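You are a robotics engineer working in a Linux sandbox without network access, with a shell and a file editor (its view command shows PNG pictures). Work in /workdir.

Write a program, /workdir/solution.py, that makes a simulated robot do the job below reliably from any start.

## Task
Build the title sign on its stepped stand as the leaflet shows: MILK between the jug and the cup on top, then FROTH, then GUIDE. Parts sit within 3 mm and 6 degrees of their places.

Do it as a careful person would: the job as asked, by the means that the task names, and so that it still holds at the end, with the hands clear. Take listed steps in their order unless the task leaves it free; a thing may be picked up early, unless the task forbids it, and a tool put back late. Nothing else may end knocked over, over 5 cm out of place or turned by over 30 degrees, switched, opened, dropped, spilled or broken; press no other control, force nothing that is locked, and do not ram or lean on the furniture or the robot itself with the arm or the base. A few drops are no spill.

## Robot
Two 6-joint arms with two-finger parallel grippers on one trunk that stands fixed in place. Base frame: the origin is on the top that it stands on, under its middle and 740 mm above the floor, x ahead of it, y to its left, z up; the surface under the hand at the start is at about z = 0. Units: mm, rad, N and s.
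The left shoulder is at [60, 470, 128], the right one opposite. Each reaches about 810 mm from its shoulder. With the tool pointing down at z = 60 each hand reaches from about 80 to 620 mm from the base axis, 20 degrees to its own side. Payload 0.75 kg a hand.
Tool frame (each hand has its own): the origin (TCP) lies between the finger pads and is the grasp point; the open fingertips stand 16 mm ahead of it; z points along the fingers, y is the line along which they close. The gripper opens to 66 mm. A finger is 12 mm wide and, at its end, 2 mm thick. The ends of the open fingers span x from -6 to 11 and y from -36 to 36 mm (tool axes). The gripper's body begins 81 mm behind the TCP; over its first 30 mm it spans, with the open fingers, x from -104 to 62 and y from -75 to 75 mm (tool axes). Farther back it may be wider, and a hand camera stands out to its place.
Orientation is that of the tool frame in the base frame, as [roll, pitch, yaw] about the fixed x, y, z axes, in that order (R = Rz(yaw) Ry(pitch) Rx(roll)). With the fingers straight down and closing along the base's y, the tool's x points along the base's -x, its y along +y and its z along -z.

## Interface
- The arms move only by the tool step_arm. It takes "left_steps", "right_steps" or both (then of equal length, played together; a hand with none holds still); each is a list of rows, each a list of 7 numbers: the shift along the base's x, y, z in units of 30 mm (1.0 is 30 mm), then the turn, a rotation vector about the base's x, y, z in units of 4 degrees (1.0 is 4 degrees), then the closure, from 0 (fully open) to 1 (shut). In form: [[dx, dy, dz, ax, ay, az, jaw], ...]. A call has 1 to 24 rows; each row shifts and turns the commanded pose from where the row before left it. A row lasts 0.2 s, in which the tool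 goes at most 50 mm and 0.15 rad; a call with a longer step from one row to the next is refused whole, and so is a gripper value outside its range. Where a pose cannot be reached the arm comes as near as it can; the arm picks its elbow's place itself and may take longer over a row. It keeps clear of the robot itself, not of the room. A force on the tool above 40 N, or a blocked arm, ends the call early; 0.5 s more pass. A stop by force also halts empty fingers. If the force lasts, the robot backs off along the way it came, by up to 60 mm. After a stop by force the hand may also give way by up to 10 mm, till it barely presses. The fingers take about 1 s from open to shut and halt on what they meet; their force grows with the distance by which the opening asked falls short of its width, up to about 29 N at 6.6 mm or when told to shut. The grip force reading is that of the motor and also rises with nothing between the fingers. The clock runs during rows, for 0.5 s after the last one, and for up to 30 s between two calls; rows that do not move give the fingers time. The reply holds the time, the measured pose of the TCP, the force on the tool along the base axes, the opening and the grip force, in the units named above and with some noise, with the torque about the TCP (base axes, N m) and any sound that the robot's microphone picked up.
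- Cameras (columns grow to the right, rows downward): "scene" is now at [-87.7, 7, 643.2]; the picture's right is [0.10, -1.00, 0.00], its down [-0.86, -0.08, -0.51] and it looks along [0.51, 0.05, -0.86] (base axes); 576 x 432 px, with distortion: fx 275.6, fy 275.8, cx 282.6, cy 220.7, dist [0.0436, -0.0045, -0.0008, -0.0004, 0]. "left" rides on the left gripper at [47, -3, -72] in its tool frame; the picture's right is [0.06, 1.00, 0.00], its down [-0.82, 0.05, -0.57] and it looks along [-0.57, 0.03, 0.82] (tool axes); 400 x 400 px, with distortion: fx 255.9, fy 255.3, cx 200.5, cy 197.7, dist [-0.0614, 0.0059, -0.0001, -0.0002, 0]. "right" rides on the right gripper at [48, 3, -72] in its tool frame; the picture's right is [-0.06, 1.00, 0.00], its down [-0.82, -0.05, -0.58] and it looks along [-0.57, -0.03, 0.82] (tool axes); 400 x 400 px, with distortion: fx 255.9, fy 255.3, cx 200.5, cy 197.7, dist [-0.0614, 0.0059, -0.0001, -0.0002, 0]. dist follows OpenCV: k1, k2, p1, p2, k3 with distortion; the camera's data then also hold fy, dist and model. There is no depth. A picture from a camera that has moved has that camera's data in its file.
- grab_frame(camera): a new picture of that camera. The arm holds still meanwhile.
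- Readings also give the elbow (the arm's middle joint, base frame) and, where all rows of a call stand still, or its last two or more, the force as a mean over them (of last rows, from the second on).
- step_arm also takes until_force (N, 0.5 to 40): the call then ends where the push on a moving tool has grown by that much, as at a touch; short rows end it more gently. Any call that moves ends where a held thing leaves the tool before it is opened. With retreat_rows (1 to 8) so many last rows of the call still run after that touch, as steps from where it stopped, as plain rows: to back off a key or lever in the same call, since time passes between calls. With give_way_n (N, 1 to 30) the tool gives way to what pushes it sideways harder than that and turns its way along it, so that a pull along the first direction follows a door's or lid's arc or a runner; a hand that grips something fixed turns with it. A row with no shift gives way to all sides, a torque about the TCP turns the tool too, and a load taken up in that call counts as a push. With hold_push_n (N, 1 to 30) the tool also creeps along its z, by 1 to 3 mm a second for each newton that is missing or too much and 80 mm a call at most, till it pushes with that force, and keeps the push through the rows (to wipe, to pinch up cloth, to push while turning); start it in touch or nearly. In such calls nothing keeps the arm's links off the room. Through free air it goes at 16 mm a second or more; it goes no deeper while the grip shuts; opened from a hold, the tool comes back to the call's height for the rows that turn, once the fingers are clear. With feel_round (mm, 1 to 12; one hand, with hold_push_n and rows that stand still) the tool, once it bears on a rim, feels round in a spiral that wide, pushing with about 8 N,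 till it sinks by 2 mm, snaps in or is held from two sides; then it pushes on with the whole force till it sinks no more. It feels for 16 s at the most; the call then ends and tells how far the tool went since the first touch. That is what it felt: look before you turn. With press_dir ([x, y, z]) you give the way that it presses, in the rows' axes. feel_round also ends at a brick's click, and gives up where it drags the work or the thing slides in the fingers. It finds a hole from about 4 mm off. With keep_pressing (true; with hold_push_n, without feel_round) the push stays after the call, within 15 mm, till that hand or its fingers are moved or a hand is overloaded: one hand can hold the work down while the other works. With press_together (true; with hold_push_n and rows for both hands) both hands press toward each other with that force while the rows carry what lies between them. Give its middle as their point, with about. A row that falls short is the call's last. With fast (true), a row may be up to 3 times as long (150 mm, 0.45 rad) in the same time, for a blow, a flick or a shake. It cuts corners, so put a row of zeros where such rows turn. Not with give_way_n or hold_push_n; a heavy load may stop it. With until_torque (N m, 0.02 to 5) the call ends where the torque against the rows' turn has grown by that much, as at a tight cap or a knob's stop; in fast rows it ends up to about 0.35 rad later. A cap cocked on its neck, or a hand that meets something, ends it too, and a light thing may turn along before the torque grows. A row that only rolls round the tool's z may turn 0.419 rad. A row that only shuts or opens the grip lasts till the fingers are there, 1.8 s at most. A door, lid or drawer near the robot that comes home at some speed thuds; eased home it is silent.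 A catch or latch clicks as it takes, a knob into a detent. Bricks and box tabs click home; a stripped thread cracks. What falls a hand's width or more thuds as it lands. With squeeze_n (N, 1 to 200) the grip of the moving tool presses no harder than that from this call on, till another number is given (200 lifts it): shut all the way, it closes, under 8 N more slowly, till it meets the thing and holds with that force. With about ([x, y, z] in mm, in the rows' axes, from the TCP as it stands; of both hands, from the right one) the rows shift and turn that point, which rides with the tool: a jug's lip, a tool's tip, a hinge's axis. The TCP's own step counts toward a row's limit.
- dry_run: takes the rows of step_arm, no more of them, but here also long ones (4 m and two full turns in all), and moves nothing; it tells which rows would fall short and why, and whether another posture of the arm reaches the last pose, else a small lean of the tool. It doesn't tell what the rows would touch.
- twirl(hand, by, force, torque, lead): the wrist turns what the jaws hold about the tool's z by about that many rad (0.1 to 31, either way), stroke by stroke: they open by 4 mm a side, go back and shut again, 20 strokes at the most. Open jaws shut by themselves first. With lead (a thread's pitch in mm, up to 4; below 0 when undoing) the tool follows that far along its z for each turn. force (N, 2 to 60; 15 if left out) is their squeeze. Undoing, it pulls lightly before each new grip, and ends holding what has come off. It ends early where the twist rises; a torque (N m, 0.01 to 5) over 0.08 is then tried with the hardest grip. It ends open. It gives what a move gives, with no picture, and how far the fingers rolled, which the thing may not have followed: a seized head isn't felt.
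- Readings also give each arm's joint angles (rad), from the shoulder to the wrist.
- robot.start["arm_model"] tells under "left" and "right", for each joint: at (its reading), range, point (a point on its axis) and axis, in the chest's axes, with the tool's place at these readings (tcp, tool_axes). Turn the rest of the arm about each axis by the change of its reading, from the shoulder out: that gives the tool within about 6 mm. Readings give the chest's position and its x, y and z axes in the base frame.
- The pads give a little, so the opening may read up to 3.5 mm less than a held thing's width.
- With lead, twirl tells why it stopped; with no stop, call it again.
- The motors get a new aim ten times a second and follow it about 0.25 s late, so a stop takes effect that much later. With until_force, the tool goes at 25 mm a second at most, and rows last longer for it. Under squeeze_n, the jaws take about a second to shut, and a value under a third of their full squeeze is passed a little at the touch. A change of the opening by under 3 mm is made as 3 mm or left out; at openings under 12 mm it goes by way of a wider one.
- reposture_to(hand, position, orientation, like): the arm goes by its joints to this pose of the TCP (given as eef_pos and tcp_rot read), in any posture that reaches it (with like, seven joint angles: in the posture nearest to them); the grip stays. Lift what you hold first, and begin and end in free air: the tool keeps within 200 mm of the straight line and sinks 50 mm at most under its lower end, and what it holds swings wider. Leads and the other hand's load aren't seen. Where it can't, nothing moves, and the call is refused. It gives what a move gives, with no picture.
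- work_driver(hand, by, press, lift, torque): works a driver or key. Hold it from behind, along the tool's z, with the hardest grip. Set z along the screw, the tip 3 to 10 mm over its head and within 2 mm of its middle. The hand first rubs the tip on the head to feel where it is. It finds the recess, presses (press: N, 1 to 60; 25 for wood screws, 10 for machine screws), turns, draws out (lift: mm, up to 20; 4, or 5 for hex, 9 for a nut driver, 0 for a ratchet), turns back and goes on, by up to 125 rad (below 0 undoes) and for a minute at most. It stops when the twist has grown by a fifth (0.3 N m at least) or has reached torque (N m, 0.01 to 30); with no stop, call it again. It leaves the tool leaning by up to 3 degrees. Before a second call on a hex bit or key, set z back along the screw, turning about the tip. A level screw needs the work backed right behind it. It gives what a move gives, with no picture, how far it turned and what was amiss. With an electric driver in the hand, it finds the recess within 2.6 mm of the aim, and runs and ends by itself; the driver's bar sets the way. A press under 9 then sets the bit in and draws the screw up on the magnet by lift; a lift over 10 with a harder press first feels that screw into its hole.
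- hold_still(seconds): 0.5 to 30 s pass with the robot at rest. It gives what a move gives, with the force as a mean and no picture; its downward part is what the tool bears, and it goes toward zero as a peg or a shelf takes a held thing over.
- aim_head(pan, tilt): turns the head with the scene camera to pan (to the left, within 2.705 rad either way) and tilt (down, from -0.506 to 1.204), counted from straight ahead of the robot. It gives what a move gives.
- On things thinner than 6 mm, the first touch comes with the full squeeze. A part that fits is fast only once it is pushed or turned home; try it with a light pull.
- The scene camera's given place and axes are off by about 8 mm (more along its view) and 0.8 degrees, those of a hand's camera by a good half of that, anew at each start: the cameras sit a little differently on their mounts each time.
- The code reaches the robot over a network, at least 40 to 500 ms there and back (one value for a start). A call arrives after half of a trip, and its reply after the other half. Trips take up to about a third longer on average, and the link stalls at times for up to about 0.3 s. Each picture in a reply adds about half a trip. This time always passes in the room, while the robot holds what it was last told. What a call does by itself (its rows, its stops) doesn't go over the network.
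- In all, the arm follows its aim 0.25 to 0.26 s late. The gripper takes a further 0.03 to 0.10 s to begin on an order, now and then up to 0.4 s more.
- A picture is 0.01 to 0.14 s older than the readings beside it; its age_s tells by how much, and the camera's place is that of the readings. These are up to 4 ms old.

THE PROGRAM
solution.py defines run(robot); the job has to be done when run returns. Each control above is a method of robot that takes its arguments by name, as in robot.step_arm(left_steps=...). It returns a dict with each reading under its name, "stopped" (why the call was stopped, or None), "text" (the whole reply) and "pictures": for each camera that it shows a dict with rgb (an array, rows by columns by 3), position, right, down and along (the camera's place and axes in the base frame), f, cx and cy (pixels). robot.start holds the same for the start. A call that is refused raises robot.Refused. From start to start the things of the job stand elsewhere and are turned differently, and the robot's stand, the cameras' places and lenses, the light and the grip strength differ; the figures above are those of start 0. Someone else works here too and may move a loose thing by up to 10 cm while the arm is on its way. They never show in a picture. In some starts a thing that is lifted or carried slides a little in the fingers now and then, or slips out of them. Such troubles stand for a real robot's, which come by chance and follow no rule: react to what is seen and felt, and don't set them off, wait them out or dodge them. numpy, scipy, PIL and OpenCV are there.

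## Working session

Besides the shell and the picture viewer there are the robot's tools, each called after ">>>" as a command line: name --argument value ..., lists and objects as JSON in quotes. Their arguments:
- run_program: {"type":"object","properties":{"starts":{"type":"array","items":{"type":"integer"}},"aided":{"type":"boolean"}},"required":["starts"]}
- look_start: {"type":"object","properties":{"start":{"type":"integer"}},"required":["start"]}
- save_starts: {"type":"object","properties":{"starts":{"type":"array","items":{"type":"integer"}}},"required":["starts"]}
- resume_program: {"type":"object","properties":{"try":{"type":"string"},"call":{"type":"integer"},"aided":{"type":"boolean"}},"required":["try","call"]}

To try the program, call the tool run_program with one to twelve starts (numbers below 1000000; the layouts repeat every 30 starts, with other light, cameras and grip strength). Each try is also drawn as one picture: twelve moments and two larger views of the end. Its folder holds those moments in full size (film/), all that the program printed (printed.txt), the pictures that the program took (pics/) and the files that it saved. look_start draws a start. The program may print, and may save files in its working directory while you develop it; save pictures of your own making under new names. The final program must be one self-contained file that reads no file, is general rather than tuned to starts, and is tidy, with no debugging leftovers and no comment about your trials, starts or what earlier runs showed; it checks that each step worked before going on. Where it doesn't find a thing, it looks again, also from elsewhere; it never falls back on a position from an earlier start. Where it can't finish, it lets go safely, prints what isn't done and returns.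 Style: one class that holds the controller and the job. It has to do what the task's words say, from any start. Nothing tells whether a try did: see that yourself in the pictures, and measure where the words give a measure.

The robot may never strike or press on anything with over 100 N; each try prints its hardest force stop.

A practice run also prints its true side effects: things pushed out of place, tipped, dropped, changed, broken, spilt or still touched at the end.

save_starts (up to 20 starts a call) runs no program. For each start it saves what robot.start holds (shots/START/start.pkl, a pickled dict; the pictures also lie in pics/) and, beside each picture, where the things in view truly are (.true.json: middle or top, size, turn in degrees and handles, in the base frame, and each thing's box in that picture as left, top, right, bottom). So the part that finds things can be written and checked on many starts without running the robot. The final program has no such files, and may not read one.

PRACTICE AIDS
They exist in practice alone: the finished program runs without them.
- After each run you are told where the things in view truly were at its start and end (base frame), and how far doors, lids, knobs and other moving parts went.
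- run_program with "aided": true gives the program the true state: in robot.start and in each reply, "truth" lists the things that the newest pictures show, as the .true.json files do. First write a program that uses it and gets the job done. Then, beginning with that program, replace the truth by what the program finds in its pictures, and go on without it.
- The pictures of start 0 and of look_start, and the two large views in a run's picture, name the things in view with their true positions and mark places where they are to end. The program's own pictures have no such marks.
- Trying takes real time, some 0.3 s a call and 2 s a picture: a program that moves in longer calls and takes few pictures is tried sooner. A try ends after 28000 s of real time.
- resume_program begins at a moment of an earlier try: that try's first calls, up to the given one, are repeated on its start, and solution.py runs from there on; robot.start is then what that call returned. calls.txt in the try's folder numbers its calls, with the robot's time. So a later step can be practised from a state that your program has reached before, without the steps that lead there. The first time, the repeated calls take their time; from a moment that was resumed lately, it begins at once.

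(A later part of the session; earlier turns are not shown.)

```bash
cd /workdir; cat src/g_core.py
```

```text
# A step that could not be done as planned; the job looks again and goes on.
Setback = RuntimeError
SEEN = 0.5
CREEP = (0.3, 0.3, 0.12), (0.04, 0.04, 0.1)


class SignBuilder:
    """Holds the map of the table, drives both arms and does the job."""

    def __init__(self, robot):
        self.robot = robot
        self.covariance = np.zeros((0, 0))
        self.things = []
        self.obstacles = robot_parts()
        self.clutter = np.zeros((len(GRID_X), len(GRID_Y)))
        self.placed, self.hints, self.bad_spots, self.failures = {}, [], [], Counter()
        self.mishap = False
        self.arms = [self.make_arm(name) for name in SIDES]
        self.head = Record(errors=np.zeros(6), tally=0, state=self.new_state(spread(np.eye(4), (6, 6, 10), 0.7)))

    def make_arm(self, name):
        start = self.robot.start
        arm = Record(name=name, side=SIDES[name], errors=np.zeros(len(ARM_DOUBT)),
                     state=self.new_state(np.diag(ARM_DOUBT ** 2)), local=np.eye(4), trim=np.zeros(6),
                     lead=np.zeros(6), held=None, hold=None, grip=None, parked=False, pressed=False,
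                     unsure=False, strayed=False, tally=0)
        self.read(arm, start)
        arm.command = arm.joints + 0.8 * joint_lag(arm.side, arm.joints)[0]
        arm.aim, arm.opening = arm.joints, arm.width
        view = make_view(start['pictures'][name])
        arm.mount = camera_mount(view, inv(chain(arm.side, arm.joints)[0]) @ view.pose, arm.width)
        return arm

    # ------------------------------------------------------------ the map

    def new_state(self, covariance):
        """Adds unknowns to the joint estimate; returns their indices."""
        count = len(self.covariance)
        self.covariance = np.pad(self.covariance, (0, len(covariance)))
        self.covariance[count:, count:] = covariance
        return np.arange(count, len(self.covariance))

    def put_on_map(self, thing, pose, place, angle, parent=None):
        """Notes where a thing is, give or take `place` mm and `angle` degrees."""
        self.carry(thing, pose)
        thing.pose, thing.parent = pose, parent
        if thing.state is None:
            thing.state = self.new_state(np.eye(6))
        self.covariance[thing.state] = self.covariance[:, thing.state] = 0
        self.loosen(thing, place, angle)
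        if not among(thing, self.things):
            self.things.append(thing)
        return thing

    def take_off_map(self, thing):
        gone = self.family(thing)
        self.things = [other for other in self.things if not among(other, gone)]
        self.placed = {seat: part for seat, part in self.placed.items() if not among(part, gone)}

    def loosen(self, thing, place, angle):
        """Allows for a slide and a turn; single numbers mean on a level."""
        level_axes = np.isscalar(place)
        self.covariance[np.ix_(thing.state, thing.state)] += spread(
            np.eye(4) if level_axes else thing.pose, (place, place, 0.05) if level_axes else place,
            (0.02, 0.02, angle) if level_axes else angle)

    def family(self, thing):
        return [other for other in self.things if among(thing, ancestry(other))]

    def carry(self, thing, pose):
        """Moves a thing on the map, with all that rides on it."""
        motion = pose @ inv(thing.pose)
        for member in self.family(thing):
            member.pose = motion @ member.pose

    def all_of(self, *kinds):
        return [thing for thing in self.things if thing.kind in kinds]

    @property
    def stand(self):
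        return self.all_of('stand')[0]

    def missing(self, kinds):
        """Those of the job's things of these kinds that are not on the map."""
        return [kind for kind in kinds for _ in range(INVENTORY[kind] - len(self.all_of(kind)))]

    def refine(self, view, things, lead=None, guesses=(), needed=0.4):
        """Fits things to a picture; if they match, updates the map and the calibration.

        Guesses for the pose of `lead` (a thing or the view) are tried as well.
        """
        movers = [view]
        for thing in things:
            movers += [link for link in ancestry(thing) if not among(link, movers)]
        links = np.zeros((6 * len(movers), len(self.covariance)))
        links[:6, view.state] = view.rates
        for number, thing in enumerate(movers[1:], 1):
            links[6 * number:6 * number + 6, thing.state] = np.eye(6)
        prior = links @ self.covariance @ links.T
        prior[:6, :6] += view.jitter
        blockers = self.things + view.riders
        saved = [(item, item.pose) for item in [view] + blockers]

        def trial(subjects, reaches, start):
            nudges, posterior = fit(view, subjects, blockers, movers, prior, reaches, start)
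            scores, counts = agreement(view, subjects, blockers)
            for item, pose in saved:
                item.pose = pose
            surprise = nudges @ np.linalg.solve(prior, nudges)
            return Record(nudges=nudges, posterior=posterior, scores=scores, surprise=surprise,
                          score=scores @ counts / (counts.sum() + 5),
                          evidence=(scores - 0.3) @ counts - surprise / 4)

        trials = [trial(things, reaches, None) for reaches in ((3, 2, 2), (8, 5, 3, 2))]
        for guess in guesses:
            start = np.concatenate([gap(guess, lead.pose) * (mover is lead) for mover in movers])
            trials.append(trial(things, (6, 4, 3, 2), start))
        best = max(trials, key=lambda result: result.evidence)
        matching = [thing for thing, score in zip(things, best.scores) if score > 0.3]
        if 0 < len(matching) < len(things):
            best = trial(matching, (3, 2), best.nudges)
        if best.score < needed or best.surprise > 80 + 5 * len(movers):
            return False
        gain = self.covariance @ links.T @ inv(prior)
        self.covariance -= gain @ (prior - best.posterior) @ gain.T
        self.covariance = (self.covariance + self.covariance.T) / 2
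        change = gain @ best.nudges
        for thing in sorted(self.things, key=lambda t: -len(list(ancestry(t)))):
            self.carry(thing, nudge(thing.pose, change[thing.state]))
        for body in self.arms + [self.head]:
            body.errors = body.errors + change[body.state]
        seen_from = nudge(view.pose, best.nudges[:6])
        for rider in view.riders:
            rider.pose = seen_from @ inv(view.pose) @ rider.pose
        view.pose = seen_from
        if view.arm is not None:
            view.arm.local = np.eye(4)
            view.arm.local = view.pose @ inv(self.tool(view.arm) @ view.arm.mount)
        return True

    # ------------------------------------------------------------ looking

    def snap(self, arm):
        """A picture from a hand's camera, posed by the calibrated readings."""
        view = make_view(self.robot.grab_frame(camera=arm.name)['pictures'][arm.name])
        self.covariance[arm.state, arm.state] += (0.01 * ARM_DOUBT) ** 2
        arm.local = np.eye(4)
        view.pose = self.tool(arm) @ arm.mount
        view.arm, view.state, view.riders = arm, arm.state, []
        view.rates = error_rates(arm.side, arm.joints + arm.errors[:6], view.pose[:3, 3])
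        view.jitter = spread(view.pose, 0.6, 0.2)
        mask_fingers(view, arm.mount, arm.width + bool(arm.held))
        learn_table_tint(arm, view)
        if arm.held:
            arm.held.pose, arm.held.parent = self.tool(arm) @ arm.hold, view
            view.riders.append(arm.held)
        return view

    def head_view(self, pan, tilt):
        self.robot.aim_head(pan=pan, tilt=tilt)
        view = make_view(self.robot.grab_frame(camera='scene')['pictures']['scene'])
        view.pose = view.pose @ nudge(np.eye(4), self.head.errors)
        view.arm, view.state, view.riders = None, self.head.state, []
        view.rates, view.jitter = np.kron(np.eye(2), view.pose[:3, :3]), spread(view.pose, 1.5, 0.15)
        for arm in self.arms:
            for outline in arm_outlines(arm.side, arm.joints):
                mask_hull(view, outline)
        learn_table_tint(self.head, view)
        self.absorb(view)
        return view

    def look(self, arm):
        """Takes a picture with a hand's camera and brings the map up to date."""
        view = self.snap(arm)
        self.absorb(view)
        if arm.held and not arm.unsure and self.track_held(view) < 0.25:
            arm.unsure = True
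            raise Setback('the part in the hand cannot be made out')
        return view

    def absorb(self, view):
        things = self.showing(view)
        if things:
            for thing in things:
                self.loosen(thing, *CREEP)
            doubt = view.rates @ self.covariance[np.ix_(view.state, view.state)] @ view.rates.T
            span = 3 * view.focal[0] * np.sqrt(np.trace(doubt[3:, 3:]) + np.trace(doubt[:3, :3]) / 250 ** 2)
            self.refine(view, things, view, camera_guesses(view, things, min(span, 40)) if span > 9 else ())

    def showing(self, view, least=12):
        """The things of which the view should show enough to judge them."""
        if not self.things:
            return []
        edges = visible_edges(view, self.things, self.things + view.riders)
        counts = np.bincount(edges.owner, minlength=len(self.things))
        return [thing for thing, count in zip(self.things, counts)
                if count >= least and (view.arm is None or thing.kind != 'leaflet')]

    def score(self, view, *things):
        scores, counts = agreement(view, things, self.things + view.riders)
        return scores @ counts / (counts.sum() + 5)

    def confirm(self, view, thing):
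        """Whether the view shows the thing where the map has it, or so near that it can be put right."""
        root = list(ancestry(thing))[-1]
        family = [root] + [member for member in self.family(root) if member is not root]
        judged, needed = (family, SEEN - 0.12) if root.kind == 'stand' and thing.kind not in GLYPHS else ([thing], SEEN)
        if self.score(view, *judged) < SEEN + 0.1:
            others = [other for other in self.things + view.riders if not among(other, family)]
            swing = min(15, 900 / root.shape.radius)
            poses = [nudge(root.pose, np.r_[0, 0, 0, UP * yaw * DEG]) for yaw in steps(swing, swing / 5)]
            self.loosen(root, 4, swing / 3)
            self.refine(view, self.showing(view) or [thing], root,
                        pose_guesses(view, family, others, poses, level_slides(12, 1)))
        return not self.correct_by_slots(view, root) and self.score(view, *judged) > needed

    def correct_by_slots(self, view, root):
        """Puts a rail or rack right that the map has whole slots off; tells whether it was."""
        pitch = RACK_PITCH if root.kind == 'rack' else SLOT_PITCH * is_rail(root)
        poses, scores = [root.pose @ shift(x=count * pitch) for count in (0, 1, -1, 2, -2) if pitch], []
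        for pose in poses:
            self.carry(root, pose)
            scores.append(self.score(view, *self.family(root)) + 0.06 * (not scores))
        if poses:
            self.carry(root, poses[np.argmax(scores)])
        return bool(poses) and np.argmax(scores) > 0

    def track_held(self, view):
        """Fits the held part, which may have slid down or swung between the pads; returns the score."""
        arm = view.arm
        part, tool = arm.held, view.pose @ inv(arm.mount)
        expected, pad, closing = tool @ arm.hold, tool @ frame(FINGERTIP - (0, 0, 4)), tool[:3, 1]
        lever = np.eye(6)
        lever[:3, 3:] = np.cross((expected - pad)[:3, 3], np.eye(3))
        doubt = lever @ spread(tool, (0.7, 0.5, 0.7), (1, 1.5, 1)) @ lever.T
        down, swing = -unit(UP - closing * closing[2]), 10 if arm.pressed else 3
        angles = np.outer((2, 4, 7, 10, 14, 18) if is_rail(part) else (4, 8, 12, 16, 20), (1, -1)).flat
        best = Record(evidence=-np.inf)
        for drop, angle in [*product((0, 2, 4, 6, 8, 10, 13, -3), [0]), *product((0, 4), angles)]:
            part.pose = frame(drop * down) @ pad @ turn(y=angle) @ inv(pad) @ expected
            fit(view, [part], self.things + [part], [part], doubt, (3, 2, 2))
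            (score,), (count,) = agreement(view, [part], self.things + [part])
            moved = gap(part.pose @ inv(expected) @ pad, pad)
            sunk, aside = moved[:3] @ down, moved[:3] @ np.cross(down, closing)
            oddness = norm([sunk / (5 if sunk > 0 else 1.5), aside / 1.5, moved[3:] @ closing / DEG / swing])
            evidence = (score - 0.15) * count - 3 * (oddness + bool(drop or angle))
            if evidence > best.evidence:
                best = Record(evidence=evidence, score=score * count / (count + 5), pose=part.pose)
        part.pose, arm.hold, arm.pressed = best.pose, inv(tool) @ best.pose, False
        return best.score

    def vantage(self, target, distance=190, azimuth=None, slope=50, arms=None, either_side=False, lowest=85):
        """An arm and a tool pose from which its camera sees the target, as nearly as asked as can be."""
        options, arms = [], arms or [arm for arm in self.arms if not arm.held]
        for arm, yaw, dip, range_ in product(arms, range(-180, 180, 15), (42, 50, 60, 70, 82),
                                             (distance, distance + 60, distance + 140)):
            eye = target - range_ * (turn(z=yaw) @ turn(y=dip))[:3, 0]
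            pose = frame(eye) @ turn(z=yaw) @ turn(y=105 + dip) @ frame(-arm.mount[:3, 3])
            joints = self.joints(arm, pose)
            if joints is None or joints[2] < 0.6:
                continue
            period = 180 if either_side else 360
            off = 0 if azimuth is None else abs((yaw - azimuth + period / 2) % period - period / 2)
            cost = (off / 25) ** 2 + ((dip - slope) / 18) ** 2 + (range_ - distance) / 50
            options.append((cost + 0.4 * np.abs(joints - arm.joints).sum(), arm, pose, eye, joints))
        probes = target + lattice((-8, 8), (-8, 8), (-8, 10))
        options.sort(key=lambda option: option[0])
        for most_hidden in (0, 4, 8):
            for _, arm, pose, eye, joints in options:
                covers = [t for t in self.things if clearance(target[None], [t]) > 8]
                if hidden(eye, probes, covers).sum() <= most_hidden and self.room(arm, joints).min() > 25 \
                        and self.swept(arm, joints)[:, 2].min() > lowest:
                    return arm, pose
        raise Setback('no place to look from')

    def look_at(self, target, *wishes, **more_wishes):
        arm, pose = self.vantage(target, *wishes, **more_wishes)
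        arm.opening = FULL_OPENING
        self.travel(arm, pose, 25)
        return self.look(arm)

    # ------------------------------------------------------------ moving

    def read(self, arm, reply):
        axes = Rotation.from_euler('xyz', reply[arm.name + '_tcp_rot']).as_matrix()
        joints = joints_for(arm.side, frame(reply[arm.name + '_eef_pos'], axes))
        coarse = np.delete(reply[arm.name + '_joint angles'], 2)
        arm.joints = joints if joints is not None and np.abs(joints - coarse).max() < 0.05 else coarse
        arm.width = reply[arm.name + '_grip_width']

    def tool(self, arm, joints=None):
        """Where the tool truly is at these readings (by default the present ones)."""
        base, hand = mountings(arm.side, arm.errors)
        joints = arm.joints if joints is None else joints
        return arm.local @ base @ chain(arm.side, joints + arm.errors[:6])[0] @ hand

    def joints(self, arm, pose):
        """The readings at which the tool truly has this pose; None if out of reach."""
        base, hand = mountings(arm.side, arm.errors)
        joints = joints_for(arm.side, inv(arm.local @ base) @ pose @ inv(hand))
        if joints is None:
            return None
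        joints = joints - arm.errors[:6]
        return joints if ((joints > JOINT_LOW) & (joints < JOINT_HIGH)).all() else None

    def rows(self, arm, commands):
        poses = [chain(arm.side, joints)[0] for joints in [arm.command] + commands]
        closure = float(np.clip(1 - arm.opening / FULL_OPENING, 0, 1))
        return [(gap(b, a) / np.repeat((30, 4 * DEG), 3)).tolist() + [closure]
                for a, b in zip(poses, poses[1:])]

    def send(self, arm, commands):
        """Plays joint commands, one a row, and watches for stops and for a lost part."""
        arm.parked = False
        for first in range(0, len(commands), 24):
            batch = commands[first:first + 24]
            reply = self.robot.step_arm(**{arm.name + '_steps': self.rows(arm, batch)})
            arm.command = batch[-1]
            for each in self.arms:
                self.read(each, reply)
            stop = reply['stopped'] or 'out of reach' in reply['text'] and 'out of reach'
            if stop:
                arm.command, arm.aim, arm.strayed = arm.joints, arm.joints, True
            if arm.held and arm.width < THICK - 5:
                self.lose(arm.held, apply(self.tool(arm) @ arm.hold, arm.held.shape.middle))
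                arm.held = None
                raise Setback('the part slipped out of the fingers')
            if stop:
                raise Setback('the arm was stopped: ' + stop)

    def follow(self, arm, path, pace=45.0, free=True):
        """Goes through joint waypoints at `pace` mm a row, allowing for sag and friction.

        In free air, what the arm still misses by is learned as a trim for the next short move.
        """
        commands, before, last = [arm.command], arm.joints, arm.joints if free else arm.aim
        if np.abs(path[-1] - before).sum() > 0.8:
            arm.trim = np.zeros(6)
        for joints in path:
            (sag, band), way = joint_lag(arm.side, joints), joints - last
            lead = np.where(np.abs(way) > 1.5e-3, np.sign(way), arm.lead)
            if pace < 20 and (lead != arm.lead).any():
                commands.append(commands[-1] + band * (lead - arm.lead))
            start, end = commands[-1], joints + sag + arm.trim + band * lead
            samples = [chain(arm.side, q)[0]
                       for q in np.linspace(start, end, 2 + int(np.abs(end - start).sum() * 3))]
            strides = np.max([apart(a, b) for a, b in zip(samples, samples[1:])], 0) * (len(samples) - 1)
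            count = int(max(strides[0] / pace, strides[1] / (pace / 6))) + 1
            commands += list(np.linspace(start, end, count + 1)[1:])
            last, arm.lead = joints, lead
        arm.aim, arm.pressed = last, arm.pressed or not free
        self.send(arm, commands[1:] + [commands[-1]] * (pace > 20))
        if free:
            lag = arm.command - arm.joints - sag
            if np.abs(lag).max() > 3 * MOST_TRIM:
                arm.strayed = True
                raise Setback('the arm fell short')
            moved = (np.abs(way) > 2e-3) & (np.abs(arm.joints - before) > 2e-3)
            trim = np.where(moved, lag - band * arm.lead, np.clip(arm.trim, lag - band, lag + band))
            arm.trim = trim.clip(-MOST_TRIM, MOST_TRIM)
            arm.lead = ((lag - arm.trim) / band).clip(-1, 1)

    def glide(self, arm, poses, pace=12.0, free=True):
        """Takes the tool through poses along straight lines."""
        path, last = [], self.tool(arm, None if free else arm.aim)
        for pose in poses:
            step = gap(pose, last)
            count = int(norm(step[:3]) / 25) + 1
            path += [self.joints(arm, nudge(last, step * (k + 1) / count)) for k in range(count)]
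            last = pose
        if any(joints is None for joints in path):
            raise Setback('out of reach')
        self.follow(arm, path, pace, free)

    def settle(self, arm, pose, tolerance, point=FINGERTIP, tries=4):
        """Brings a point of the tool to rest within `tolerance`, and twice that in height."""
        before = np.zeros(3)
        for attempt in range(tries + 1):
            miss = apply(self.tool(arm), point) - apply(pose, point)
            if norm(before) > 6 and miss @ before > 0.75 * before @ before:
                raise Setback('something is in the way of the hand')
            if attempt == tries or norm(miss * (1, 1, 0.5)) < tolerance and apart(self.tool(arm), pose)[1] < 1:
                return miss
            self.glide(arm, [pose])
            before = miss

    def set_jaws(self, arm, opening):
        arm.opening = opening
        self.send(arm, [arm.command])

    def swept(self, arm, joints):
        """Points on the hand, the forearm and what the hand holds."""
        tool, (_, _, pivots) = self.tool(arm, joints), chain(arm.side, joints)
        points = [apply(tool, hand_points(max(arm.width, arm.opening))),
                  np.linspace(pivots[2], pivots[4], 8) - (0, 0, 40)]
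        if arm.held:
            points.append(apply(tool @ arm.hold, box_points(arm.held.shape.low, arm.held.shape.high, 12)))
        return np.vstack(points)

    def space(self, points, but=()):
        """How far the points keep from the things on the map, and from the table and its clutter."""
        things = [thing for thing in self.things + self.obstacles if not among(thing, but)]
        return np.array([clearance(points, things), (points[:, 2] - 0.7 * cell_values(self.clutter, points)).min()])

    def room(self, arm, joints):
        return self.space(self.swept(arm, joints))

    def raised(self, arm, joints, height, pull=0):
        """The posture with the tool higher up and drawn in, leaning toward the shoulder if it must."""
        pose = self.tool(arm, joints)
        inward = unit((shoulder(arm.side) - pose[:3, 3]) * (1, 1, 0))
        for lean in range(0, 44, 2):
            step = np.r_[inward * (pull + 6 * max(0, lean - 24)) + (0, 0, height),
                         np.cross((0, 0, 1), inward) * lean * DEG]
            found = self.joints(arm, nudge(pose, step))
            if found is not None and found[2] > min(0.6, joints[2]):
                return found
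        return None

    def rise(self, arm, height):
        above = self.raised(arm, arm.joints, height) if height and arm.joints[2] > 0.3 else None
        if above is not None:
            self.follow(arm, [above], 12)

    def reposture(self, arm, pull=0):
        """Lifts the tool and draws it in by the joints, which also renews the commanded pose."""
        joints = self.raised(arm, arm.joints, 30, pull)
        if joints is None:
            raise Setback('the arm cannot be drawn up')
        pose = chain(arm.side, joints)[0]
        self.read(arm, self.robot.reposture_to(
            hand=arm.name, position=pose[:3, 3].tolist(), like=np.insert(joints, 2, 0).tolist(),
            orientation=Rotation.from_matrix(pose[:3, :3]).as_euler('xyz').tolist()))
        arm.command, arm.aim, arm.trim = joints, arm.joints, np.zeros(6)
        arm.strayed = arm.parked = False

    def route(self, arm, goal):
        """Joint waypoints to the goal that keep clear of everything on the map."""
        start, best = arm.joints, Record(lack=np.inf, danger=np.inf)
        rooms = np.array([self.room(arm, joints) for joints in (start, goal)])
        ends = np.array([self.tool(arm, joints)[:3, 3] for joints in (start, goal)])
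        hanging = ends[0, 2] - self.swept(arm, start)[:, 2].min()
        floor = 80 + hanging if norm(ends[0] - ends[1]) > 100 else 0
        for pull, rise in product((0, 80, -60, 160), (0, 25, 50, 90, 140, 200)):
            top = max(*ends[:, 2], floor) + rise
            path = [self.raised(arm, joints, top - end[2], pull) for joints, end in zip((start, goal), ends)]
            if any(joints is None for joints in path):
                continue
            path, lack, danger = [start] + path + [goal], 0.0, 0.0
            samples = [np.linspace(a, b, 2 + int(np.abs(b - a) @ (22, 20, 20, 10, 10, 6)))[1:]
                       for a, b in zip(path, path[1:])]
            for joints in np.vstack(samples):
                away, room = norm(self.tool(arm, joints)[:3, 3] - ends, axis=1), self.room(arm, joints)
                wanted = (rooms - 3 + 0.25 * away[:, None]).min(0).clip(None, 25)
                wanted[1] = min(wanted[1], *rooms[away < 250, 1] - 3, 25)
                lack, danger = max(lack, *wanted - room), max(danger, *np.minimum(wanted - 4, 8) - room)
                if (danger, lack) > (best.danger, best.lack):
                    break
            if (danger, lack) < (best.danger, best.lack):
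                best = Record(lack=lack, danger=danger, path=path[1:])
            if lack == 0:
                break
        if best.danger > 5:
            raise Setback('no clear way')
        return best.path

    def travel(self, arm, pose, pace=45.0, make_way=True):
        """Takes the tool to a pose in free air, the other arm first making way."""
        if make_way:
            self.park(*[other for other in self.arms if other is not arm])
        if arm.joints[2] < 0.42:
            # Along a line, the elbow of a nearly straight arm could flip.
            self.reposture(arm, 60)
        elif arm.strayed:
            self.reposture(arm)
        arm.local = np.eye(4)
        goal = self.joints(arm, pose)
        if goal is None:
            raise Setback('out of reach')
        path = self.route(arm, goal)
        path = [b for a, b in zip([arm.joints] + path, path) if np.abs(b - a).max() > 0.01] or [goal]
        self.follow(arm, path, pace)

    def park(self, *arms):
        for arm in arms:
            if not arm.parked:
                self.travel(arm, shift(230, 470 * arm.side, 300) @ DOWN, make_way=False)
                arm.parked = True
```

```bash
cd /workdir; cat src/h_survey.py src/i_plan.py
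```

```text
    # ------------------------------------------------------------ surveying

    def locate(self, view, kind):
        """Looks for a stand, rack or rail in a head view; returns the best match and its score."""
        paint, *size = FOOTPRINTS[kind]
        mask = paint_masks(view)[paint] & ~silhouettes(view, self.things)
        doubt, best = spread(np.eye(4), (8, 8, 0.3), (0.05, 0.05, 3)), (0.0, None)
        yaws = lattice(steps(9, 1.5), steps(90 * (kind == 'stand'), 90)).sum(1)
        for pose in footprint_matches(view, mask, *size, 12):
            if not within_reach(pose[:3, 3]) or kind == 'stand' and norm(pose[:2, 3]) > STAND_REACH:
                continue
            results = []
            for rival in ('rail5', 'rail6') if paint == 'tan' else (kind,):
                thing = make_thing(rival, pose)
                guesses = pose_guesses(view, [thing], self.things, [pose @ turn(z=yaw) for yaw in yaws],
                                       level_slides(40, 2.5), 3)
                results.append(best_fit(view, thing, self.things, guesses, doubt)[1:] + (rival,))
            score, pose, winner = max(results, key=lambda result: result[0])
            if winner == kind and score > best[0]:
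                best = score, pose
            if best[0] > 0.6:
                break
        return best

    def locate_leaflet(self, view):
        leaflet = make_thing('leaflet', level(*self.stand.pose[:2, 3] + (140, 0), 0, -90))
        guesses = pose_guesses(view, [leaflet], self.things, [leaflet.pose @ turn(z=a) for a in steps(16, 2)],
                               level_slides(130, 5))
        return best_fit(view, leaflet, self.things, guesses, spread(np.eye(4), (10, 10, 1), (0.05, 0.05, 3)))[1:]

    def update_fixtures(self, view):
        """Adds the large things that a head view shows, and follows those that were moved."""
        for thing in self.showing(view, 60):
            before = self.score(view, thing)
            if thing.kind in FOOTPRINTS and thing.parent is None and before < SEEN + 0.2 * is_rail(thing):
                everything = self.things
                self.things = [t for t in everything if not among(thing, ancestry(t))]
                score, pose = self.locate(view, thing.kind)
                self.things = everything
                if score > max(LEAST_MATCH[thing.kind], before + 0.12):
                    pose = min((pose, pose @ turn(z=180)), key=lambda p: apart(p, thing.pose)[1])
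                    self.put_on_map(thing, pose, 10, 3)
                    self.absorb(view)
                elif is_rail(thing) and before < 0.33:
                    self.take_off_map(thing)
        for kind in self.missing(LEAST_MATCH):
            if kind != 'stand' and self.missing(['stand']):
                break
            score, pose = self.locate_leaflet(view) if kind == 'leaflet' else self.locate(view, kind)
            if score > LEAST_MATCH[kind]:
                self.put_on_map(make_thing(kind, pose), pose, (25, 25, 0.1), (0.03, 0.03, 3))
                self.absorb(view)

    def head_survey(self):
        """Looks over the table with the head, the arms out of the way; it aims anew while a large thing is missing."""
        self.park(*self.arms)
        views, aside = [], (0, 0.25, -0.25)[self.failures['survey'] % 3]
        for pan, tilt in HEAD_AIMS:
            views.append(self.head_view(pan + aside, tilt))
            self.update_fixtures(views[-1])
        self.failures['survey'] = self.failures['survey'] + 1 if self.missing(LEAST_MATCH) else 0
        if self.missing(('stand', 'leaflet')):
            self.things = []
            raise Setback('the stand and its leaflet are not both in sight')
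        self.update_clutter(views)
        return views

    def find_rails(self):
        """Surveys the table; a rail that was lost may lie on something, or on its side."""
        known, views = list(self.things), self.head_survey()
        for kind in self.missing(('rail6', 'rail5')):
            _, score, pose = max((fallen_rail(view, kind, self.things) for view in views), key=lambda match: match[0])
            if score > SEEN:
                self.put_on_map(make_thing(kind, pose), pose, (10, 10, 10), (10, 3, 3))
        for rail in [rail for rail in self.all_of('rail5', 'rail6') if not among(rail, known)]:
            for aside in (-50, 50):
                view = self.look_at(middle(rail), 240, heading(rail.pose) + 90 + aside, 60, either_side=True)
                if not self.confirm(view, rail) or self.score(view, rail) < SEEN + 0.15:
                    others = [thing for thing in self.things if thing is not rail]
                    self.put_on_map(rail, rail_in_depth(view, rail, others, views[0]), (3, 3, 3), (3, 1, 1))
                    self.absorb(view)
            if self.score(view, rail) < SEEN:
                self.take_off_map(rail)

    def update_clutter(self, views):
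        heights = []
        for view in views:
            known = silhouettes(view, self.things, 5) | (view.mask > 0)
            heights.append(clutter_heights(view, known))
        self.clutter = np.max(heights, 0)
        self.clutter[norm(lattice(GRID_X, GRID_Y), axis=1).reshape(self.clutter.shape) < 70] = 0
        # Glass and thin things don't show, so the hands stay high out beyond the shoulders.
        self.clutter[np.ix_(GRID_X > 150, np.abs(GRID_Y) > 500)] += 260
        self.clutter = self.clutter.clip(0, 300)
        self.obstacles = robot_parts() + [back_wall(self.all_of('leaflet')[0])]

    def calibrate(self, arm):
        """Looks at the stand from two sides, which tells how the arm's readings are off."""
        for aside in (-25, -80, -55):
            view = self.look_at(apply(self.stand.pose, (-50 * arm.side, -10, 60)), 250,
                                heading(self.stand.pose) + 90 + aside * arm.side, 55, [arm])
            if aside != -25 and self.score(view, self.stand) > SEEN:
                return
        raise Setback('the %s hand cannot make out the stand' % arm.name)

    def read_rack(self, view, rack):
        """Tells which of the missing pieces stand in a rack's free places."""
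        kinds = self.missing(GLYPHS)
        seats = [rack.pose @ shift(x, y, RACK_HEIGHT) for x, y in RACK_SEATS]
        seats = [seat for seat in seats if all(apart(seat, t.pose)[0] > 15 for t in self.things)]
        evidence, fits, slides, found = np.zeros((len(seats), len(kinds))), {}, [], []
        for (i, seat), kind in product(enumerate(seats), set(kinds)):
            piece, turns = make_thing(kind, seat), (0,) if kind in SYMMETRIC else (0, 180)
            guesses = pose_guesses(view, [piece], self.things, [seat @ turn(z=yaw) for yaw in turns],
                                   level_slides(10, 1))
            fits[i, kind] = best_fit(view, piece, self.things, guesses, spread(seat, *IN_RACK))
            evidence[i, [k == kind for k in kinds]] = max(fits[i, kind][0], 0)
        for i, k in zip(*linear_sum_assignment(evidence, maximize=True)):
            _, score, pose = fits[i, kinds[k]]
            if score > SEEN and evidence[i, k] > 0.85 * evidence[i].max():
                seat = seats[i] @ turn(z=180 * (apart(pose, seats[i])[1] > 90))
                found.append(self.put_on_map(make_thing(kinds[k], seat), seat, *IN_RACK, rack))
                slides.append((pose - seat)[:3, 3])
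        if found:
            self.loosen(rack, 2, 1)
            self.refine(view, self.showing(view), rack, [frame(np.median(slides, 0)) @ rack.pose])
        for piece in found:
            if self.score(view, piece) < SEEN - 0.05:
                self.take_off_map(piece)

    def identify(self, view, lead):
        """What the patch of colour near a lead could be: missing pieces and poses, the likeliest first."""
        near = [s for s in sightings(view, self.things) if s.paint == lead.paint and norm(s.place - lead.place) < 90]
        sighting, found = max(near, key=lambda s: s.merit - norm(s.place - lead.place) / 60, default=None), []
        for free in (False, True) if sighting else ():
            if free and (not self.mishap or found and found[0].score > 0.65):
                break
            for kind in set(self.missing(PAINTED[lead.paint])):
                piece = make_thing(kind, np.eye(4))
                for guess in (tumbled_guesses(view, piece, self.things, sighting.place) if free
                              else resting_guesses(view, piece, self.things, sighting.pixel)):
                    evidence, score, pose = best_fit(view, piece, self.things, [guess],
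                                                     free_doubt(view, guess) if free else LOOSE)
                    if all(max(apart(pose, other.pose)) > 5 or other.kind != kind for other in found):
                        found.append(Record(evidence=evidence, score=score, pose=pose, kind=kind, free=free, view=view))
            found.sort(key=lambda match: -match.evidence)
        return found[:8]

    def map_piece(self, matches, views):
        """Maps the piece that suits all views best, if it suits each of them."""
        best = Record(evidence=15, piece=None)
        for match in matches:
            piece = make_thing(match.kind, match.pose)
            evidence, scores = cross_fit(sorted(views, key=lambda view: view is not match.view), piece,
                                         self.things, match.free)
            evidence *= 0.85 if match.free else 1
            if evidence > best.evidence and scores.min() > SEEN - 0.12 and scores.max() > SEEN + 0.03:
                best = Record(evidence=evidence, piece=piece, doubt=((2, 2, 2), (3, 3, 3)) if match.free else (3, 4))
        if best.piece:
            self.put_on_map(best.piece, best.piece.pose, *best.doubt)
            self.absorb(views[-1])
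        return best.piece

    def inspect(self, lead):
        """Looks at a lead from high up and, if it may be a piece, from near by; returns the views."""
        views = [self.look_at(lead.place, 250, slope=65, lowest=165)]
        matches = self.identify(views[0], lead)
        for aside in (45, -45):
            if not matches or matches[0].score < 0.4:
                break
            best = max(matches, key=lambda match: match.evidence)
            lead = Record(paint=lead.paint, place=apply(best.pose, PIECE_CENTRE))
            distance, lowest = (170, 85) if best.score > 0.55 else (230, 140)
            azimuth = np.arctan2(*(lead.place - views[0].pose[:3, 3])[1::-1]) / DEG + aside
            views.append(self.look_at(lead.place, distance, azimuth, 55, lowest=lowest))
            matches += self.identify(views[-1], lead)
            if self.map_piece(matches, [views[0], views[-1]]):
                break
        return views

    def find_pieces(self):
        """Maps the missing pieces: in the racks, where the head sees them, or behind things."""
        for aside in (0, 20):
            for rack in self.all_of('rack'):
                if len(self.missing(PAINTED['white'])) > aside / 20:
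                    view = self.look_at(middle(rack) + (0, 0, 25), 200, heading(rack.pose) + 90 + aside)
                    self.read_rack(view, rack)
                    if aside and self.score(view, *self.family(rack)) < 0.3:
                        self.take_off_map(rack)
        views, leads, tried, self.hints = self.head_survey(), self.hints, [], []
        unseen = np.array([p for p in lattice(GRID_X[::6], GRID_Y[::6], [25])
                           if within_reach(p) and abs(p[1]) < 560
                           and clearance(p[None], self.things + self.obstacles) > 5])
        unseen = unseen[cell_values(self.clutter, unseen) < 60]
        for _ in range(16):
            if not self.missing(GLYPHS):
                break
            for view in views:
                leads += sightings(view, self.things)
                in_view = in_sight(view, *project(view, unseen), 15)
                unseen = unseen[~in_view | hidden(view.pose[:3, 3], unseen, self.things)]
            leads = [lead for lead in leads if self.missing(PAINTED[lead.paint])
                     and clearance(lead.place[None], self.obstacles) > -20
                     and all(norm(lead.place - old.place) > 35 or lead.paint != old.paint for old in tried)
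                     and all(norm((lead.place - middle(t))[:2]) > (10 if self.mishap else 25)
                             for t in self.all_of(*PAINTED[lead.paint]))]
            leads.sort(key=lambda lead: norm(lead.place - middle(self.stand)) / 500 - lead.merit)
            views = []
            try:
                if leads and (leads[0].merit - norm(leads[0].place - middle(self.stand)) / 500 > 0.7
                              or not len(unseen)):
                    tried.append(leads[0])
                    views = self.inspect(leads[0])
                elif len(unseen):
                    crowd = (norm(unseen[:, None] - unseen, axis=2) < 90).sum(1).clip(0, 12)
                    spot = unseen[(norm(unseen - middle(self.stand), axis=1) - 15 * crowd).argmin()]
                    unseen = unseen[norm(unseen - spot, axis=1) > 30]
                    views = [self.look_at(spot, 280, slope=65, lowest=180)]
                else:
                    break
            except Setback as setback:
                print('While searching:', setback)
        if tried:
            self.head_survey()

    # ------------------------------------------------------------ planning

    def seat_poses(self, seat):
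        """The poses that a part may have in a seat; a rail may lie either way round."""
        row, slot = seat
        if slot is None:
            return [self.stand.pose @ shift(0, *STEP_SEATS[row]) @ turn(z=yaw) for yaw in (0, 180)]
        rail = self.placed[row, None]
        reversed_ = rail.pose[:3, 0] @ self.stand.pose[:3, 0] < 0
        return [rail.pose @ turn(z=180 * reversed_) @ shift(slot_x(slot, len(ROWS[row])), 0, RAIL_HEIGHT)]

    def reach_cost(self, arm, *tools):
        """How awkward these tool poses are for the arm; infinite if one is out of reach."""
        cost = 0.0
        for tool in tools:
            joints = self.joints(arm, tool)
            behind_pole = tool[0, 3] < 110 and tool[1, 3] * arm.side < 0
            if joints is None or behind_pole or joints[2] < 0.45 \
                    or min(*joints - JOINT_LOW, *JOINT_HIGH - joints) < 0.05:
                return np.inf
            cramped = 200 - norm((tool[:3, 3] - shoulder(arm.side))[:2])
            cost = max(cost, 25 * max(0, 1 - joints[2]) ** 2 + 8 * max(0, abs(joints[5]) - 2.6)
                       + max(0, cramped) / 6 + 20 * max(0, 0.45 - joints[4]))
        return cost

    def crowding_cost(self, tool, width, play, way, but):
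        """How near the hand comes to other things, its fingers shut and open, and on its way in."""
        shut, wide = (apply(tool, hand_points(width + extra)) for extra in (0, play))
        if way[2] < 0.98:
            wide = np.vstack([wide, wide + 20 * way, wide + 45 * way])
        room, clutter = self.space(wide, but)
        room = min(room, wide[:, 2].min())
        if room < -1:
            return np.inf
        return max(0, 5 - room) ** 2 / 2 + max(0, 1 - self.space(shut, but)[0]) + max(0, -clutter) / 2

    def resting_cost(self, arm, grip, part, pose):
        """The cost of a grip on a part that rests at this pose."""
        tool, way = pose @ (grip.entry if pose is part.pose else grip.pose), approach(grip, pose)
        if tool[2, 2] > -0.3 or way[2] < 0.45:
            return np.inf
        cost = self.reach_cost(arm, tool, shift(z=45) @ tool, frame(45 * way) @ tool)
        if cost < np.inf:
            cost += self.crowding_cost(tool, grip.width, grip.play, way, [part]) + 6 * (1 - way[2])
        if cost < 30 and norm((tool[:3, 3] - shoulder(arm.side))[:2]) < 200:
            rows = self.rows(arm, [self.joints(arm, tool)])
            cost += 40 * ('fall short' in self.robot.dry_run(**{arm.name + '_steps': rows})['text'])
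        return cost

    def seating_cost(self, arm, grip, part, pose):
        if not grip.facing:
            return np.inf
        tool, rail = pose @ grip.pose, is_rail(part)
        hover = shift(z=40) @ pose @ tipped(grip.facing, 0 if rail else 5) @ grip.pose
        cost = self.reach_cost(arm, tool, shift(z=40) @ tool, hover)
        if cost < np.inf:
            cost += self.crowding_cost(tool, grip.width, OPEN_TO_LEAVE, UP, [part] + [self.stand] * rail)
        if rail and pose[2, 3] < STEP_SEATS[0][1] - 10:
            # A leaning hand's back finger would come down on the edge of the next step.
            cost += 5 * max(0, np.arccos(-tool[2, 2].clip(-1, 1)) / DEG - 9)
        return cost

    def free_spots(self, part, rests):
        """Poses in which the part could rest on bare table, with the cost of being hemmed in."""
        others = [thing for thing in self.things + self.obstacles if thing is not part]
        outline, spots = box_points(part.shape.low, part.shape.high, 14), []
        for x, y, yaw, rest in product(range(110, 420, 35), steps(315, 35), range(0, 360, 30), rests):
            pose = level(x, y, 0, yaw) @ rest
            points = apply(pose, outline)
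            if not cell_values(self.clutter, points).any():
                room = clearance(points, others)
                if room > 12:
                    tried = sum(norm(spot - (x, y)) < 60 for spot in self.bad_spots)
                    spots.append((max(0, 50 - room) / 10 + np.hypot(x - 220, y) / 200 + 10 * tried, pose))
        return sorted(spots, key=lambda spot: spot[0])

    def present_grip(self):
        """The grip of the hand that holds something, as it is by now."""
        return Record(**{**vars(self.holder.grip), 'pose': inv(self.holder.hold)})

    def ways(self, cost_of, choices, seat):
        """The feasible ones of the (arm, grip, part, pose) choices, the cheapest first."""
        found = []
        for arm, grip, part, pose in choices:
            cost = grip.cost + cost_of(arm, grip, part, pose)
            cost += 2 * self.failures[seat, arm.name, grip.facing] + 8 * self.failures[seat, arm.name, id(grip.entry)]
            if cost < np.inf:
                found.append(Record(cost=cost, arm=arm, grip=grip, part=part, pose=pose))
        return sorted(found, key=lambda way: way.cost)

    def plan(self, seat):
        """The next move toward filling a seat, if there is one: straight there, or to a spot for a better grip."""
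        every, holder, best = grips_for(kind_for(seat)), self.holder, Record(cost=np.inf)
        parts = [holder.held] if holder else self.spare(seat)
        for grips in ([grip for grip in every if grip.cost < UNUSUAL], every):
            if best.cost < 2.5 * REGRIP_COST:
                break
            if holder:
                starts = [Record(cost=0, arm=holder, grip=self.present_grip(), part=holder.held)]
                grips = grips + [starts[0].grip]
            else:
                starts = self.ways(self.resting_cost, [(arm, grip, part, part.pose) for arm, grip, part
                                                       in product(self.arms, grips, parts)], seat)
            ends = self.ways(self.seating_cost, product(self.arms, grips, parts[:1], self.seat_poses(seat)), seat)
            for start, end in product(starts, ends):
                cost = start.cost + end.cost - end.grip.cost
                if start.arm is end.arm and start.grip is end.grip and cost < best.cost:
                    best = Record(cost=cost, start=start, goal=end.pose, final=True)
            best = self.best_spot(starts, ends, rests_of(parts[0])[:1], best)
        if best.cost > 5 * REGRIP_COST and not is_rail(parts[0]):
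            uprighting = [Record(cost=2.5 * REGRIP_COST, arm=arm, grip=grip, part=parts[0])
                          for arm, grip in product(self.arms, every) if stands_up(grip)]
            best = self.best_spot(starts, uprighting, RESTS[1:], best)
        return best if best.cost < np.inf else None

    def best_spot(self, starts, ends, rests, best):
        """The cheapest move to the table from which one of the ends can follow, if it beats `best`."""
        def varied(ways):
            firsts = {}
            for way in ways:
                if any((rest @ way.grip.pose)[2, 2] < -0.45 for rest in rests):
                    firsts.setdefault((way.arm.name, *way.grip.pose[:3, :3].round(1).flat), way)
            return list(firsts.values())[:8]

        def cheapest(ways, pose, limit):
            found = np.inf, None
            for way in ways:
                if way.cost < min(found[0], limit):
                    cost = way.cost + self.resting_cost(way.arm, way.grip, way.part, pose)
                    found = min(found, (cost, way), key=lambda item: item[0])
            return found

        starts, ends = varied(starts), varied(ends)
        if not starts or not ends or best.cost < REGRIP_COST + starts[0].cost + ends[0].cost:
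            return best
        for cost, pose in self.free_spots(starts[0].part, rests)[:1000]:
            allowance = best.cost - REGRIP_COST - cost - 1
            if allowance < starts[0].cost + ends[0].cost:
                break
            first, start = cheapest(starts, pose, allowance - ends[0].cost)
            second = cheapest(ends, pose, allowance - first)[0] if first < np.inf else np.inf
            if first + second < allowance:
                best = Record(cost=REGRIP_COST + cost + first + second, start=start, goal=pose, final=False)
        return best
```

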